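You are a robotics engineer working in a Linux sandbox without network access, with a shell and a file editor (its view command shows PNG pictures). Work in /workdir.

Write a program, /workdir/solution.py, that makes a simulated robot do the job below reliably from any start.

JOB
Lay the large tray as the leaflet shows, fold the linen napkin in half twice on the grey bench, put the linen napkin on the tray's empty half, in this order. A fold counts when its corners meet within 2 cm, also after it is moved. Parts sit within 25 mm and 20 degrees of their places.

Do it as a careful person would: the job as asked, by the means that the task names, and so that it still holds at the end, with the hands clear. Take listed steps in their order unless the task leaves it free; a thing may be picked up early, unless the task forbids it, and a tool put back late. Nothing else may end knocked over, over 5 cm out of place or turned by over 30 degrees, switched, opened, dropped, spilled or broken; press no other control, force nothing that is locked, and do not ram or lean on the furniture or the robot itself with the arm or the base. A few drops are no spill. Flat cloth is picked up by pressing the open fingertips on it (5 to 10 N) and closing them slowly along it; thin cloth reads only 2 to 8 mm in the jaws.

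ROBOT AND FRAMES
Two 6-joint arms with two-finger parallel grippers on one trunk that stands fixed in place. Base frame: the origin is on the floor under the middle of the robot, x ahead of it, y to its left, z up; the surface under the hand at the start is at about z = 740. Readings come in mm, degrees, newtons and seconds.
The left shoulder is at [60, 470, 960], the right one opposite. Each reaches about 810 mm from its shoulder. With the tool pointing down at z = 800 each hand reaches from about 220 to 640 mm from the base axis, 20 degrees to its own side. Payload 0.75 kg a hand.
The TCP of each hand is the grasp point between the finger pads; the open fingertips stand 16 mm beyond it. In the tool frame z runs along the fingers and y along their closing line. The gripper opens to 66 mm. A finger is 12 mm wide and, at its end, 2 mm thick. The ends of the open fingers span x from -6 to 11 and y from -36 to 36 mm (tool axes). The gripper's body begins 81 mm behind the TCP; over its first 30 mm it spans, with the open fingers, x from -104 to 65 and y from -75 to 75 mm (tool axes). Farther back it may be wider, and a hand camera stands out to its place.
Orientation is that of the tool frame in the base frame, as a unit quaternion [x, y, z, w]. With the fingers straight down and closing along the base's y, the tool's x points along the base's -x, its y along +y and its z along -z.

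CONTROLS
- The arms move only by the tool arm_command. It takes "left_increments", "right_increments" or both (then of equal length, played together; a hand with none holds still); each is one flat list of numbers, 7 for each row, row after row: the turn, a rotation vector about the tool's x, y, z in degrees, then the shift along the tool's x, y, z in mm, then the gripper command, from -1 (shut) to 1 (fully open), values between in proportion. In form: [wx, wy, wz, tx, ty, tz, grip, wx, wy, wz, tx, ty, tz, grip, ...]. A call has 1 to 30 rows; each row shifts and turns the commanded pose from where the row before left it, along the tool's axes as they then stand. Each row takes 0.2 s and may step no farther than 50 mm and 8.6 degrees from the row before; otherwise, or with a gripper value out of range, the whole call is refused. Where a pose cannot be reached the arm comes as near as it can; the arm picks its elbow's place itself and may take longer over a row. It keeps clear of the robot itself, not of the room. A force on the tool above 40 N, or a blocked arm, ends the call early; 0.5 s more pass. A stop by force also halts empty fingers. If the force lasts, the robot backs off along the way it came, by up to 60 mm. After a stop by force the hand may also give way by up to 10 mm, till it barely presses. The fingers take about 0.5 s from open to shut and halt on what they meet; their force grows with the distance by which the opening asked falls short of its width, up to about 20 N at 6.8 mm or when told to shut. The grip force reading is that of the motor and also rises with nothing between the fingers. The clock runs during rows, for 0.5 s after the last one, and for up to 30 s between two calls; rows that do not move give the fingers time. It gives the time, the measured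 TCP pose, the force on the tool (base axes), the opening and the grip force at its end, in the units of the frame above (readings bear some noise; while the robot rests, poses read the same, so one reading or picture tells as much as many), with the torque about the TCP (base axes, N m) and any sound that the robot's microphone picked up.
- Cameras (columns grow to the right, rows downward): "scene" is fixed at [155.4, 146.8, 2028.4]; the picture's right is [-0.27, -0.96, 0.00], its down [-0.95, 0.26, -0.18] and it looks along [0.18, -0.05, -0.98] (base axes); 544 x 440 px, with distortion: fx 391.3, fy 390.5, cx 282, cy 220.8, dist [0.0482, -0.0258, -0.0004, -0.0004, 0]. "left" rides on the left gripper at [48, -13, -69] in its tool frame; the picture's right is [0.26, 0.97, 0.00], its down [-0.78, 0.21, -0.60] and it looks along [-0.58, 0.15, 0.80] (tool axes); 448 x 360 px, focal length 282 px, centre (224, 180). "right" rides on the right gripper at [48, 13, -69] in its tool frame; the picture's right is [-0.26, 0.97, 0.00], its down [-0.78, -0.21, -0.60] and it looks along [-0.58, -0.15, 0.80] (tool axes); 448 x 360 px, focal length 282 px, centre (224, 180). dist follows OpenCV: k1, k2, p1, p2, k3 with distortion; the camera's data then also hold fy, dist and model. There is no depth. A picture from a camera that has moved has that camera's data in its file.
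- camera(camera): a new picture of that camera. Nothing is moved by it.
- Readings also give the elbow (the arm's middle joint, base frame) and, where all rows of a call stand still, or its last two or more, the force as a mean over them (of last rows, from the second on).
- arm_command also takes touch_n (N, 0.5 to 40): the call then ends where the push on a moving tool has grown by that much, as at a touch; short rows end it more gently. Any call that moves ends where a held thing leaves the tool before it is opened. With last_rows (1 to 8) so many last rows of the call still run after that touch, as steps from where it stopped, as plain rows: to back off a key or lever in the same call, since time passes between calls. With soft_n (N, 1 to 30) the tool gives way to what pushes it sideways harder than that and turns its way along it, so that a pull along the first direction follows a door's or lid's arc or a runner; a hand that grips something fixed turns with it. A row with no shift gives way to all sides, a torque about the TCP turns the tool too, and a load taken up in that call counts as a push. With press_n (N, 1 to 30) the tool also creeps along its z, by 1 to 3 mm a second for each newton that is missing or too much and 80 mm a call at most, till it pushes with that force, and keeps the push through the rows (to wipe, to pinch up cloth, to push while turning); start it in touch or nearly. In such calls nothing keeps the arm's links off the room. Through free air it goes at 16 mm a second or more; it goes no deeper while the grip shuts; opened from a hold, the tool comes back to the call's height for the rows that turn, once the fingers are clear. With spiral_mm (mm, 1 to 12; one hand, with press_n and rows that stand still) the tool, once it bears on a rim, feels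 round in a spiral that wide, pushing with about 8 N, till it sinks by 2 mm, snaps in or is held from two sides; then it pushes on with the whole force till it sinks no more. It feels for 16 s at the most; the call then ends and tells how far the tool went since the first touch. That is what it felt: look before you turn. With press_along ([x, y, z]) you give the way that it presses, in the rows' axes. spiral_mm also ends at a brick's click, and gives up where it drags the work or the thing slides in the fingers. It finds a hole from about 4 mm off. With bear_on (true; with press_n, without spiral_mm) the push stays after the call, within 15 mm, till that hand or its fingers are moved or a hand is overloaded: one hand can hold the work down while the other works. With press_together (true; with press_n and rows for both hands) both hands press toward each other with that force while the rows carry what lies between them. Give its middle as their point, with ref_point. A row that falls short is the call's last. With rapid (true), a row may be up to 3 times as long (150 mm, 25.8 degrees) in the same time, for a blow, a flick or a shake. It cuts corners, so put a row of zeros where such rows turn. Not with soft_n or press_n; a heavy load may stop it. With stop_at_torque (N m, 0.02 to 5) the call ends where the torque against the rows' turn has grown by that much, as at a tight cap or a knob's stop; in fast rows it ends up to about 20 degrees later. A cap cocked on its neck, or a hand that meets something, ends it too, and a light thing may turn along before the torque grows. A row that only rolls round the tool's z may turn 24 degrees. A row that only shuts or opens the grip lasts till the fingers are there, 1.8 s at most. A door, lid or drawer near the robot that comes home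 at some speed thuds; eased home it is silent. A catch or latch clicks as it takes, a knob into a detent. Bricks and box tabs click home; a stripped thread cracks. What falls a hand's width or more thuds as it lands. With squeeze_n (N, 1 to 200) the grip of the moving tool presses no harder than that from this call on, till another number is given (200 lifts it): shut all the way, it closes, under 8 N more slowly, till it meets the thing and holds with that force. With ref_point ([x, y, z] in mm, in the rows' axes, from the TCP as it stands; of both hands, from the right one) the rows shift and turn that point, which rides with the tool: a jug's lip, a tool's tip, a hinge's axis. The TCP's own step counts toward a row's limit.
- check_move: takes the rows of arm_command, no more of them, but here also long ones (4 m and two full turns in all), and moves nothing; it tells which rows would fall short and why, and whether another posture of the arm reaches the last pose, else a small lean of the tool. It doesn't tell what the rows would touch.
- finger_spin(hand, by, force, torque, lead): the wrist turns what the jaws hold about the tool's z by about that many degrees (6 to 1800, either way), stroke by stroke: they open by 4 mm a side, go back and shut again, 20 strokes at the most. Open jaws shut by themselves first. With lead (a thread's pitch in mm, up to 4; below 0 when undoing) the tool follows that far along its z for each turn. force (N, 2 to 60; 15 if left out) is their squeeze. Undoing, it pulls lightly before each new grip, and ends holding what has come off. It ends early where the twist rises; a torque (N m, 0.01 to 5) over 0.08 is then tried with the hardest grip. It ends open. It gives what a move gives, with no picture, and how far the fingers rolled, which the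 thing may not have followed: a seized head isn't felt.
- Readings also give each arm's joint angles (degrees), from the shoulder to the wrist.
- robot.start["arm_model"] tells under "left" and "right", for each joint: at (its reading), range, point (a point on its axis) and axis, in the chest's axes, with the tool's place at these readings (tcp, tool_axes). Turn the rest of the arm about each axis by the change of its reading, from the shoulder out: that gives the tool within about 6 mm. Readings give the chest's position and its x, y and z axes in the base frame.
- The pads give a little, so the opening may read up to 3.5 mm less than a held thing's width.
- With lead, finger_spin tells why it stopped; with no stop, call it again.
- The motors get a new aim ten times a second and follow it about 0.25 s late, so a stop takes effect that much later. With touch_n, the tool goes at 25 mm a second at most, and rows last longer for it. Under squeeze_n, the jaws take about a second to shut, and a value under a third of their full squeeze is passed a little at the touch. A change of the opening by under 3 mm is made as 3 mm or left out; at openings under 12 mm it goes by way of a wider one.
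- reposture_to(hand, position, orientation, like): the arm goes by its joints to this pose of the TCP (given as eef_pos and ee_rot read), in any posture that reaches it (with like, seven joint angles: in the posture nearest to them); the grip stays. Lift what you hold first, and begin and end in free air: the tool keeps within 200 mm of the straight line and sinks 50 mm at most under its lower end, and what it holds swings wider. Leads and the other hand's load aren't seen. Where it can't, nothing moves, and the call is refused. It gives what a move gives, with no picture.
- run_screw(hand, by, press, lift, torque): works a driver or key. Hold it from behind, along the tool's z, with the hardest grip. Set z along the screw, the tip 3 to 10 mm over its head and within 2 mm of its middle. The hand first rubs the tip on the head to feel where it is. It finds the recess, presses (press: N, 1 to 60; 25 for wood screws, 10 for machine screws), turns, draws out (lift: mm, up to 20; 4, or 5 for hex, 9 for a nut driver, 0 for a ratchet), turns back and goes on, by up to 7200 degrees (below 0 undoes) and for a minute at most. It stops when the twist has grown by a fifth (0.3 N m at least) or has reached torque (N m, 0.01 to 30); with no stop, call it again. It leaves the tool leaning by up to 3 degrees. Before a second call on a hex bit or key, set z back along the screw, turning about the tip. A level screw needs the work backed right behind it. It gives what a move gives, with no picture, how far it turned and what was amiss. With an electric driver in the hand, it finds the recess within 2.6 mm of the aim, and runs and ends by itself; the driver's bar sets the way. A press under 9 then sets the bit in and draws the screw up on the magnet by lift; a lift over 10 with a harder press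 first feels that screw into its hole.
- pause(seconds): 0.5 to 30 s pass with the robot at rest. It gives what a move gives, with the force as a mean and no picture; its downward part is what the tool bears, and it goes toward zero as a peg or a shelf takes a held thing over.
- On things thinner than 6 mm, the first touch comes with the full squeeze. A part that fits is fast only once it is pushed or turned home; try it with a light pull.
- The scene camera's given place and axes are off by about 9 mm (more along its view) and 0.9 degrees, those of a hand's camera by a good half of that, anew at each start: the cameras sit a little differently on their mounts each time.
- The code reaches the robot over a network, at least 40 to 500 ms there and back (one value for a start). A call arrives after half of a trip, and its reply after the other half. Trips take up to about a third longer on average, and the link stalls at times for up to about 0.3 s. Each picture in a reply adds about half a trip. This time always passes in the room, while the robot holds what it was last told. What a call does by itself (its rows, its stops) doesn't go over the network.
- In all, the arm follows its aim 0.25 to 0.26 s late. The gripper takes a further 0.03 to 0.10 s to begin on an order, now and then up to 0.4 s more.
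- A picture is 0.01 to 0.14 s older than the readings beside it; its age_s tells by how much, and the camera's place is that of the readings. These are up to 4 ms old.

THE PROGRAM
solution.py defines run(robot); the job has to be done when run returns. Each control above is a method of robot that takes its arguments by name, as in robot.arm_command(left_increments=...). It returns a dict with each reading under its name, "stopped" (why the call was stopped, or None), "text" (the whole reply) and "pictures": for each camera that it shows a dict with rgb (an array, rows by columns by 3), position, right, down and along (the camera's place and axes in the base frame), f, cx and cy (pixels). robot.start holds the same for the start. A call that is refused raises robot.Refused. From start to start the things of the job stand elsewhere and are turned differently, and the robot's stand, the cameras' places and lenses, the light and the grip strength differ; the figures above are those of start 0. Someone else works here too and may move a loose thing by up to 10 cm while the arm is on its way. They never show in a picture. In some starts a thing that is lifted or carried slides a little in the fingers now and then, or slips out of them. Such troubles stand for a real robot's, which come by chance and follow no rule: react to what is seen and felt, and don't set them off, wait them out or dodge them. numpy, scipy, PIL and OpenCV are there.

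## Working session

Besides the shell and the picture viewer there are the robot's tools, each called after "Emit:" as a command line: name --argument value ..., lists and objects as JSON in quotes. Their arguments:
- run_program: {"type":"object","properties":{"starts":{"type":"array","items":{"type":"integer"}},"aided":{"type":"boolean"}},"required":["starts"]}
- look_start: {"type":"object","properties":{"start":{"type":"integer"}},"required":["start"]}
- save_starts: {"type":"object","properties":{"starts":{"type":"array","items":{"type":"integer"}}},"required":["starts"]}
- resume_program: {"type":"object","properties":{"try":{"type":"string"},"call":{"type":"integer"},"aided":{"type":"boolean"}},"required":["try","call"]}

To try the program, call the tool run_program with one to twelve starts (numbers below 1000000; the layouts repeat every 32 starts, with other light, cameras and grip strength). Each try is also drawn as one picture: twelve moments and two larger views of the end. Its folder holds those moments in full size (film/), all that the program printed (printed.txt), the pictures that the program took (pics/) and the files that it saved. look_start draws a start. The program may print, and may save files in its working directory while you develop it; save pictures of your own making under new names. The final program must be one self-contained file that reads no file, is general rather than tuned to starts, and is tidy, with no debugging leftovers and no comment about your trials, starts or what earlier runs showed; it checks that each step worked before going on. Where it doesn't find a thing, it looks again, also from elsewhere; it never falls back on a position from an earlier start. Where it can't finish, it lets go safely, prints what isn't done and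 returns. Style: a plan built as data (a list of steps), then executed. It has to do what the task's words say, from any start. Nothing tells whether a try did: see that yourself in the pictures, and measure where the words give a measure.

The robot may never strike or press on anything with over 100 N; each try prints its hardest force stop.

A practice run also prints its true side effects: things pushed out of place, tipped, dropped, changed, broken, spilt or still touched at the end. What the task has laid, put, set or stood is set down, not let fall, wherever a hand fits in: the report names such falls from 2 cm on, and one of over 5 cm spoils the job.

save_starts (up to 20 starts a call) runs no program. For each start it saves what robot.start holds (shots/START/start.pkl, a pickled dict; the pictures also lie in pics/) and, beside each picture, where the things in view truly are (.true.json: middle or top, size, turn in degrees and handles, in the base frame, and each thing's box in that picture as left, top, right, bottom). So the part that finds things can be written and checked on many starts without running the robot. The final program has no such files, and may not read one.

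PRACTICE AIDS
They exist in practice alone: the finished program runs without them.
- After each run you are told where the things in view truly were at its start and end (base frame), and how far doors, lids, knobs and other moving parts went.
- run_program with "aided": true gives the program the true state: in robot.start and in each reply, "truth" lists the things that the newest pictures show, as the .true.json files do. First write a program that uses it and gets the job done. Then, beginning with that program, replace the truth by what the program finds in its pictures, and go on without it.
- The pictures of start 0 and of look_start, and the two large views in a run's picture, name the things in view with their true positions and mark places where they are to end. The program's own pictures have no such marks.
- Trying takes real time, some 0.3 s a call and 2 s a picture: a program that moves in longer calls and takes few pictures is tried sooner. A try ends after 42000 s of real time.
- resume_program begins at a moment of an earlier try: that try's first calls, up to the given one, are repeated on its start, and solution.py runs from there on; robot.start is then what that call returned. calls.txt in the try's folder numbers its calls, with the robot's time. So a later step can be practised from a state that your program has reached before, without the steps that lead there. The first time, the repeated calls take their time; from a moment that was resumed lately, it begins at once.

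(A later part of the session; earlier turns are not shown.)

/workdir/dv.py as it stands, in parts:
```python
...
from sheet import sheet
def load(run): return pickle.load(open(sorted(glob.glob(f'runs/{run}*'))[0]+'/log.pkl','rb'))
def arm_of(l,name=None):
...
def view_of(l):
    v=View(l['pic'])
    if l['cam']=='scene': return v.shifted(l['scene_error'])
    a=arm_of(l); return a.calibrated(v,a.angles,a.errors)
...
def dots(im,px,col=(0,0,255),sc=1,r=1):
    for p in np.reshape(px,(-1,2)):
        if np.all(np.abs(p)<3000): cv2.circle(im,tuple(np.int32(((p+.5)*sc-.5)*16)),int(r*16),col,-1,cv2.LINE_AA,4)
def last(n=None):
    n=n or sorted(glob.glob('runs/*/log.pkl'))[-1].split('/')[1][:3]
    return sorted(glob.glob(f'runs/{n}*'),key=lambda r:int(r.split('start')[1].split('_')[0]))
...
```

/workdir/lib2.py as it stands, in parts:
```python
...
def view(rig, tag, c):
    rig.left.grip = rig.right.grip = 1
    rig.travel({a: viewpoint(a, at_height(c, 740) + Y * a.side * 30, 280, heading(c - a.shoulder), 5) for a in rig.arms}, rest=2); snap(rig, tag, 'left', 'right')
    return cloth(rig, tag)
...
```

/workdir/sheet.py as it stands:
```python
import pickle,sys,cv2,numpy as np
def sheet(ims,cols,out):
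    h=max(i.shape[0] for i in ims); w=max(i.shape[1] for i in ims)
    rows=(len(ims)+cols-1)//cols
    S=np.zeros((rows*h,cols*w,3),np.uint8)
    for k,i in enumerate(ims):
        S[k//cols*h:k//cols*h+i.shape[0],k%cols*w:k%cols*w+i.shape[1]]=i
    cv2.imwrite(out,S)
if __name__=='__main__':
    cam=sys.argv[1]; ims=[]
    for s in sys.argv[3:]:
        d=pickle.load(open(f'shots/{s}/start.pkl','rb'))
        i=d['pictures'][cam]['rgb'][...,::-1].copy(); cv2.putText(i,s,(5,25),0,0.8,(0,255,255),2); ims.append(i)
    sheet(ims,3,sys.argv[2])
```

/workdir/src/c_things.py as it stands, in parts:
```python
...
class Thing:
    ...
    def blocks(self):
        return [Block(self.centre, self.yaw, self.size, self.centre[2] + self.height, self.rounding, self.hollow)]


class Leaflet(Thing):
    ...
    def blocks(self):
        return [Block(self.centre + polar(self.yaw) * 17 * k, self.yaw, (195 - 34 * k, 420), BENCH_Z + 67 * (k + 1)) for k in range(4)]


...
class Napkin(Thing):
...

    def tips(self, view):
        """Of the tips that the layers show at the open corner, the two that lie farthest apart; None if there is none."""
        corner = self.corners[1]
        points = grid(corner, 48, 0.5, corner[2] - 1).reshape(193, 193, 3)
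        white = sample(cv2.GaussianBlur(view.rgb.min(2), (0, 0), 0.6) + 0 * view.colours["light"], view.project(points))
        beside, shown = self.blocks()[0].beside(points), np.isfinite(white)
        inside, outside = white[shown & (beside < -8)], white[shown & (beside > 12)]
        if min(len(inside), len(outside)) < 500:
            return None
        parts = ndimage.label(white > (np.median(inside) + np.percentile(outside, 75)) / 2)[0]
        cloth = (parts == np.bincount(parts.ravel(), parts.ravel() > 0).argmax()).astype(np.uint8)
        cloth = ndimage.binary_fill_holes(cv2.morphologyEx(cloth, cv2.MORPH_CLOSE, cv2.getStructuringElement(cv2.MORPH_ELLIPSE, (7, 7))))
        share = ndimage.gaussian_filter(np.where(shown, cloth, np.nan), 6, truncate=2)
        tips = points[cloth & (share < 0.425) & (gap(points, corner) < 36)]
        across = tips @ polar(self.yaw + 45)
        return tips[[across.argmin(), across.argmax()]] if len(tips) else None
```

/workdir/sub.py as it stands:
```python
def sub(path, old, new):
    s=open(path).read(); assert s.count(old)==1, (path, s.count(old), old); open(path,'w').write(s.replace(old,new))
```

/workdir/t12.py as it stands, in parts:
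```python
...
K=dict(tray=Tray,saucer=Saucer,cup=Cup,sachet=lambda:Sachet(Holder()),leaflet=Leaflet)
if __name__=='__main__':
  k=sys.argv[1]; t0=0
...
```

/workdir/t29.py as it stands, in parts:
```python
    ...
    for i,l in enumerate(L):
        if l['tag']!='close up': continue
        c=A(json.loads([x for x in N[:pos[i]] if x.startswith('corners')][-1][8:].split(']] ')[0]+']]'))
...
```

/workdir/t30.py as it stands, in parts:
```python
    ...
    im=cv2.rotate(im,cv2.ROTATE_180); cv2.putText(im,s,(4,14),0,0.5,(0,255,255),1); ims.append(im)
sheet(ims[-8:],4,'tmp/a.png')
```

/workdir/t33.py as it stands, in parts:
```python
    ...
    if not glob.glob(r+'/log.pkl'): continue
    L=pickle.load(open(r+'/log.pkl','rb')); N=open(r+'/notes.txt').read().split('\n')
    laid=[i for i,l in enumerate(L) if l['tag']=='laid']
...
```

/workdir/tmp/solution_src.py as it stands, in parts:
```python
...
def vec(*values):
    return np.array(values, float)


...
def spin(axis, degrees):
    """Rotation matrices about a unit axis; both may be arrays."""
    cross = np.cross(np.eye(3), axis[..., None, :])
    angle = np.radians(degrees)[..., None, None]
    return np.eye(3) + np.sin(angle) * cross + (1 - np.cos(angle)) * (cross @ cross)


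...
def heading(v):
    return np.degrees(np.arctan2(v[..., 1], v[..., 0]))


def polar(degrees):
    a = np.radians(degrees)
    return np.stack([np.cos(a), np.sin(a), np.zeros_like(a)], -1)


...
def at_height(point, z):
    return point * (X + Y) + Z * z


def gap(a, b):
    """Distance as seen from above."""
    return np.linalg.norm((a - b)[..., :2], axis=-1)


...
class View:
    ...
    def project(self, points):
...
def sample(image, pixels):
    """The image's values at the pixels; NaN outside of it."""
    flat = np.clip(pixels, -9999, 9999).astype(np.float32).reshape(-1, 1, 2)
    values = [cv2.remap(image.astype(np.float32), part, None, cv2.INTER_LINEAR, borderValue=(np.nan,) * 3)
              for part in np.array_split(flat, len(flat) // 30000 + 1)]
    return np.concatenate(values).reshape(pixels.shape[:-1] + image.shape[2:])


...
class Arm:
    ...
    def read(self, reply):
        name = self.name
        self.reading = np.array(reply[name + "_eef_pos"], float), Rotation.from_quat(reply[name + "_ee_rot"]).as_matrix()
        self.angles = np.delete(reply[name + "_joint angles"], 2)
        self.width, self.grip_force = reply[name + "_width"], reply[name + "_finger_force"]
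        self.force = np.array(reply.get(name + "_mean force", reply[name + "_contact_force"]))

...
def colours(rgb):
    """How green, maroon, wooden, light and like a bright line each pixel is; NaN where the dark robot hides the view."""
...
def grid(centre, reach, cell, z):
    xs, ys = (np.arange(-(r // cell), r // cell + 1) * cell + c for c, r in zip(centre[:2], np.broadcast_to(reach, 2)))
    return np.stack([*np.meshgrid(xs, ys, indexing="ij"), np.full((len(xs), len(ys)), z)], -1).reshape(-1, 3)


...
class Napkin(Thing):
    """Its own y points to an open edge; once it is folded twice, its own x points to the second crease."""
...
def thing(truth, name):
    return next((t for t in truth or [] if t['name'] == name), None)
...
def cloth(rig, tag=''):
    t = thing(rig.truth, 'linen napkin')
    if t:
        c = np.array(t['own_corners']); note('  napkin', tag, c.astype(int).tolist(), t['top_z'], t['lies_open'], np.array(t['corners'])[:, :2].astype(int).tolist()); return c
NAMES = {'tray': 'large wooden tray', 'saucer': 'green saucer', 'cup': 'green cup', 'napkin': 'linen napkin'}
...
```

```bash
cd /workdir && cat dv.py | head -40; cat > t34.py <<'E'
# rectified close-ups of the open corner, in the napkin's frame, with the true corners
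from dv import *
import re,json
def closeups(runs):
  for run in runs:
    for r in last(run):
        s=r.split('start')[1]; L=pickle.load(open(r+'/log.pkl','rb')); N=open(r+'/notes.txt').read().split('\n')
        pos={int(l.split()[1]):k for k,l in enumerate(N) if l.startswith('pic ')}
        for i,l in enumerate(L):
            if l['tag'] not in('close up','tips'): continue
            c=A(json.loads([x for x in N[:pos[i]] if x.startswith('corners')][-1][8:].split(']] ')[0]+']]'))
            t=thing(l['truth'],'linen napkin')
            if not t: continue
            own=A(t['own_corners']); z=740 if own[:,2].min()<745 else 748
            n=Napkin(); n.folds=2; n.corners=np.c_[c,np.full(4,z+2.5)]; n.centre=at_height(n.corners.mean(0),z); n.yaw=heading(c[0]-c[1]+c[3]-c[2])
            yield f'{run}/{s}:{i}',n,view_of(l),own
if __name__=='__main__':
    ims=[]
    for name,n,v,own in closeups(sys.argv[1:]):
        R=spin(Z,n.yaw); loc=grid(vec(30,-30),55,0.4,0); k=int(np.sqrt(len(loc))); pts=(n.corners[1]+loc@R.T).reshape(k,k,3)
        im=np.nan_to_num(sample(v.rgb,v.project(pts))).astype(np.uint8)[...,::-1].copy()
        q=((own-n.corners[1])@R-loc[0])[:,[1,0]]/0.4
        dots(im,q,(0,200,0),1,2.5); cv2.putText(im,name+f' {pdist(own).max():.0f}',(4,14),0,0.45,(0,255,255),1); ims.append(im)
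    sheet(ims,7,'tmp/a.png')
E
python3 t34.py 032 034
```

```text
import glob,sys,time
src=''.join(open(f).read() for f in sorted(glob.glob('src/*.py')))
src=src.replace('__CAL__','{}').replace('__STATE__','None')
exec(compile(src,'solution_src','exec'))
open('tmp/solution_src.py','w').write(src)
from sheet import sheet
def load(run): return pickle.load(open(sorted(glob.glob(f'runs/{run}*'))[0]+'/log.pkl','rb'))
def arm_of(l,name=None):
    a=Arm.__new__(Arm); a.__dict__.update(l['arms'][name or l['cam']]); return a
def view_of(l):
    v=View(l['pic'])
    if l['cam']=='scene': return v.shifted(l['scene_error'])
    a=arm_of(l); return a.calibrated(v,a.angles,a.errors)
def canvas(v,sc=1):
    return cv2.resize(v.rgb[...,::-1].astype(np.uint8),None,fx=sc,fy=sc,interpolation=cv2.INTER_CUBIC)
def dots(im,px,col=(0,0,255),sc=1,r=1):
    for p in np.reshape(px,(-1,2)):
        if np.all(np.abs(p)<3000): cv2.circle(im,tuple(np.int32(((p+.5)*sc-.5)*16)),int(r*16),col,-1,cv2.LINE_AA,4)
def last(n=None):
    n=n or sorted(glob.glob('runs/*/log.pkl'))[-1].split('/')[1][:3]
    return sorted(glob.glob(f'runs/{n}*'),key=lambda r:int(r.split('start')[1].split('_')[0]))
def logs(n=None): return [(r.split('start')[1],pickle.load(open(r+'/log.pkl','rb'))) for r in last(n) if glob.glob(r+'/log.pkl')]
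def tile(l,sc,label=''):
    im=l['pic']['rgb'][...,::-1].copy()
    im=cv2.rotate(im,cv2.ROTATE_180) if l['cam']!='scene' else cv2.resize(im,(448,360),interpolation=cv2.INTER_AREA)
    im=cv2.resize(im,None,fx=sc,fy=sc,interpolation=cv2.INTER_AREA if sc<1 else cv2.INTER_CUBIC)
    cv2.putText(im,f"{label} {l['cam'][0]} {l['tag']}",(4,14),0,0.45,(0,255,255),1,cv2.LINE_AA); return im
```

View /workdir/tmp/a.png

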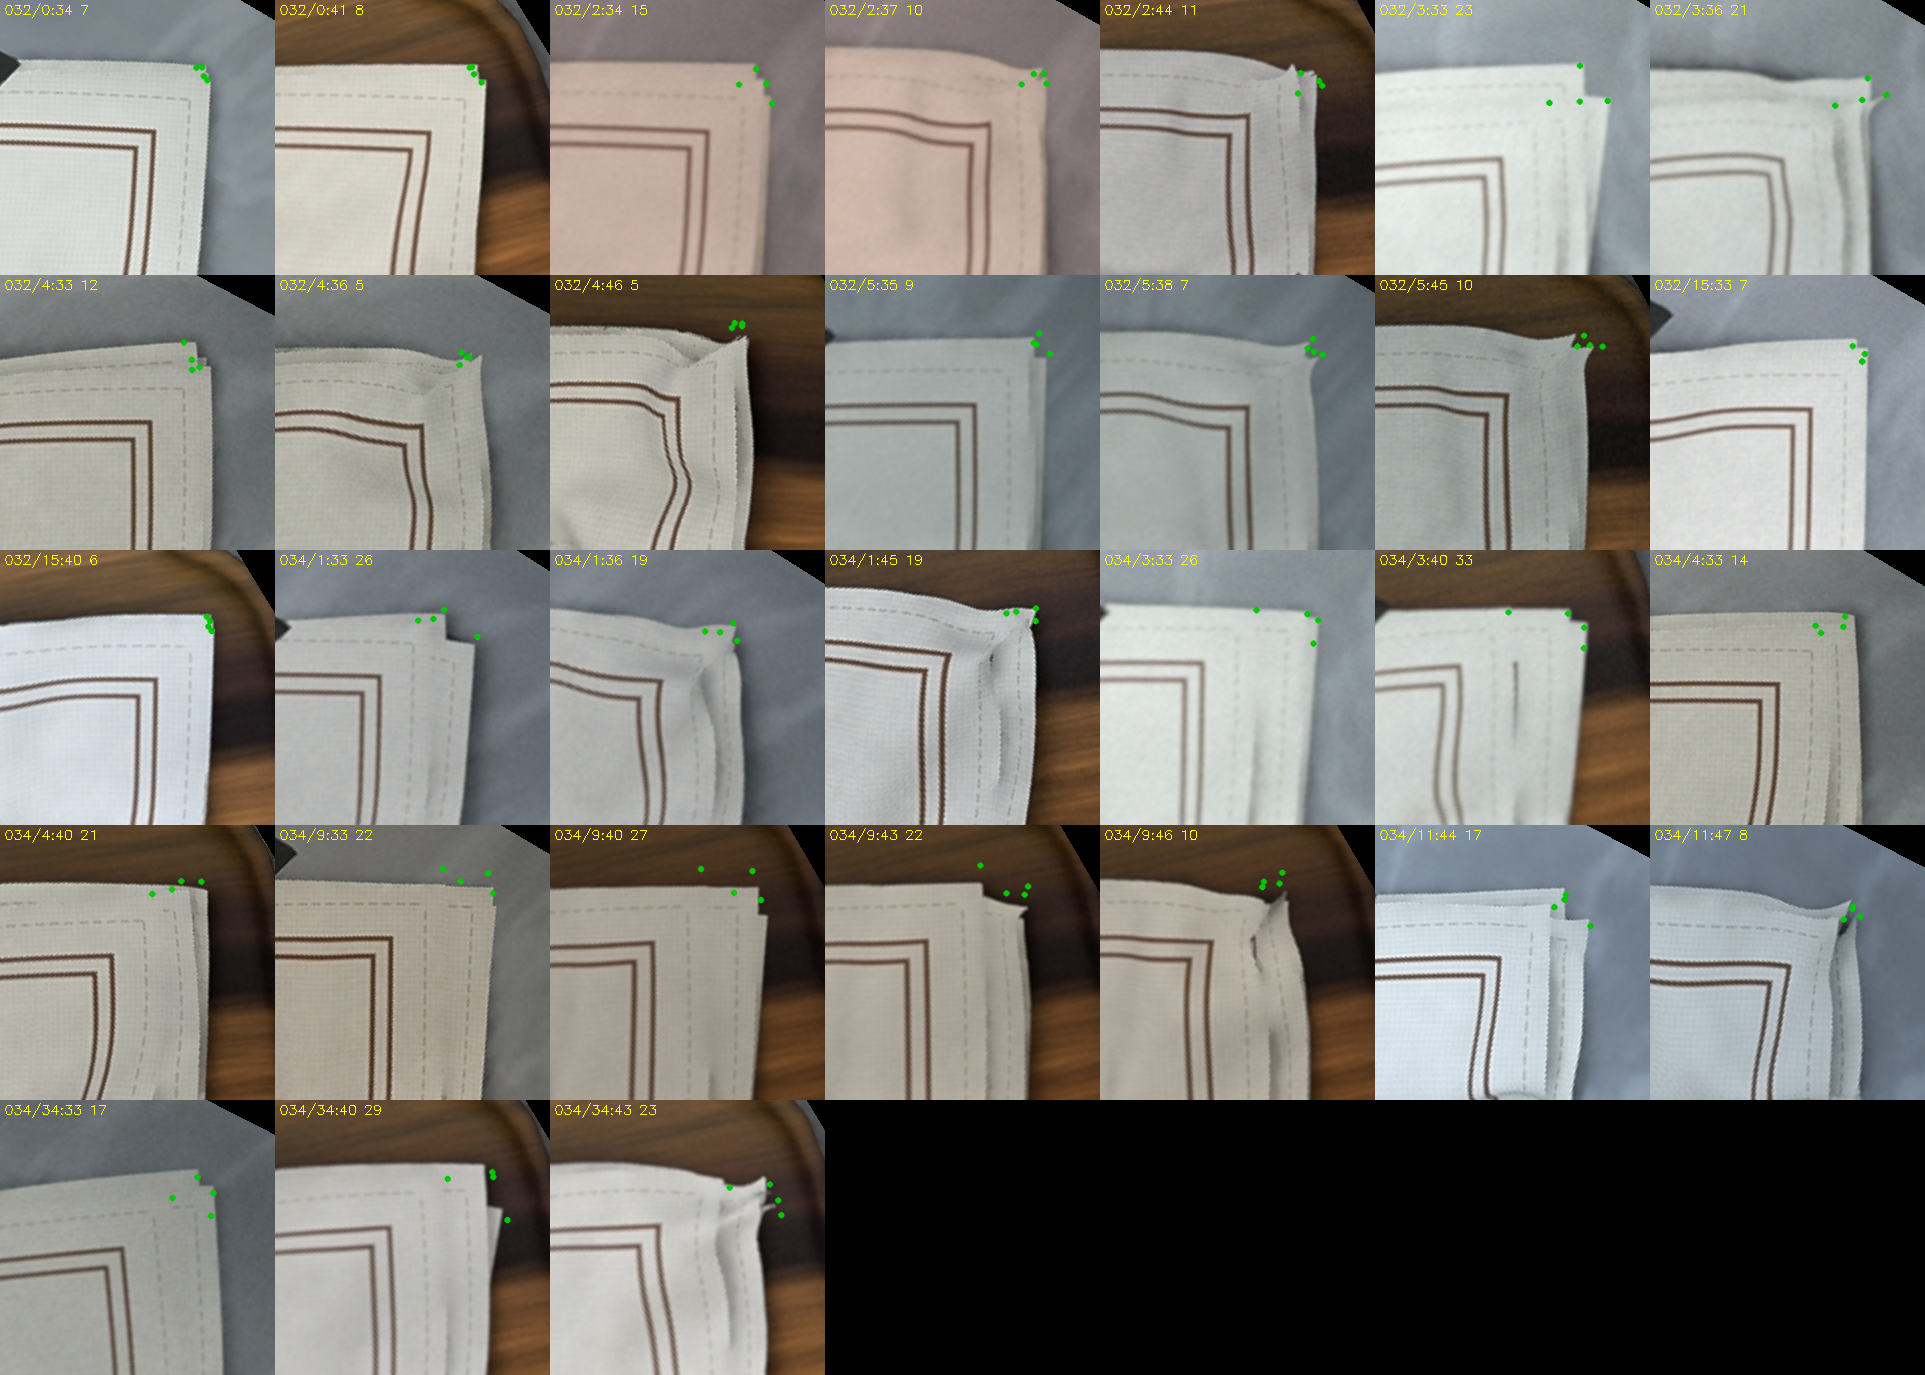

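```bash
cd /workdir && cp -r src src_034
python3 - <<'E'
from sub import sub
s=open('src/c_things.py').read()
i=s.index('    def tips(self, view):')
s=s[:i]+'''    def tips(self, view):
        """The two corners of the layers that lie farthest apart, or None: the outline shows some, the stripes the top one."""
        corner, outward = self.corners[1], polar(self.yaw + 135)
        points = grid(corner, 64, 0.5, corner[2] - 1).reshape(257, 257, 3)
        rgb = sample(cv2.GaussianBlur(view.rgb, (0, 0), 0.6) + 0 * view.colours["light"][..., None], view.project(points))
        white, red = rgb.min(2), np.log((rgb[..., 0] + 4) / (rgb[..., 1] + 4))
        beside, shown, near = self.blocks()[0].beside(points), np.isfinite(white), gap(points, corner) < 54
        inside, outside = shown & (beside < -8), shown & near & (beside > 12)
        if min(inside.sum(), outside.sum()) < 500:
            return None
        parts = ndimage.label(near & (white > (np.median(white[inside]) + np.percentile(white[outside], 75)) / 2))[0]
        cloth = (parts == np.bincount(parts.ravel(), parts.ravel() > 0).argmax()).astype(np.uint8)
        cloth = ndimage.binary_fill_holes(cv2.morphologyEx(cloth, cv2.MORPH_CLOSE, cv2.getStructuringElement(cv2.MORPH_ELLIPSE, (7, 7))))
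        share = ndimage.gaussian_filter(np.where(shown, cloth, np.nan), 6, truncate=2)
        tips = points[cloth & (share < 0.425) & (gap(points, corner) < 36)]
        parts = ndimage.label(inside & (red > np.percentile(red[inside], (50, 98)).mean()))[0]
        parts[np.isin(parts, parts[shown & ~ndimage.binary_erosion(beside < -8, border_value=1)])] = 0
        stripes = points[(parts > 0) & (np.bincount(parts.ravel())[parts] > 200)]
        if not len(tips) or not len(stripes):
            return None
        tips = np.r_[tips, [stripes[np.argmax(stripes @ outward)] + outward * 30.5]]
        self.dbg = tips[-1]  # dev
        return tips[list(np.unravel_index(gap(tips[:, None], tips).argmax(), (len(tips),) * 2))]
'''
open('src/c_things.py','w').write(s)
E
cat > t35.py <<'E'
from t34 import *
ims=[]
for name,n,v,own in closeups(sys.argv[1:]):
    t0=time.time(); t=n.tips(v)
    R=spin(Z,n.yaw); loc=grid(vec(30,-30),55,0.5,0); k=int(np.sqrt(len(loc))); pts=(n.corners[1]+loc@R.T).reshape(k,k,3)
    im=np.nan_to_num(sample(v.rgb,v.project(pts))).astype(np.uint8)[...,::-1].copy()
    px=lambda p:((p-n.corners[1])@R-loc[0])[...,[1,0]]/0.5
    dots(im,px(own),(0,200,0),1,2)
    if t is not None: dots(im,px(t),(0,0,255),1,2); dots(im,px(n.dbg),(255,0,0),1,1.5)
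    cv2.putText(im,name+f' {pdist(own[:,:2]).max():.0f}/{0 if t is None else gap(*t):.0f}',(4,14),0,0.45,(0,255,255),1); ims.append(im)
    print(f'{pdist(own[:,:2]).max():.0f}/{-1 if t is None else gap(*t):.0f}',end=' ')
sheet(ims,8,'tmp/a.png')
E
python3 t35.py 032 034
```

```text
7/5 8/10 15/16 10/5 10/11 23/21 21/16 12/14 5/8 4/-1 9/12 7/9 10/13 7/7 6/4 25/20 13/8 12/13 26/24 33/30 12/9 20/16 22/22 27/27 21/22 10/12 16/19 7/5 17/14 29/28 23/26 
```

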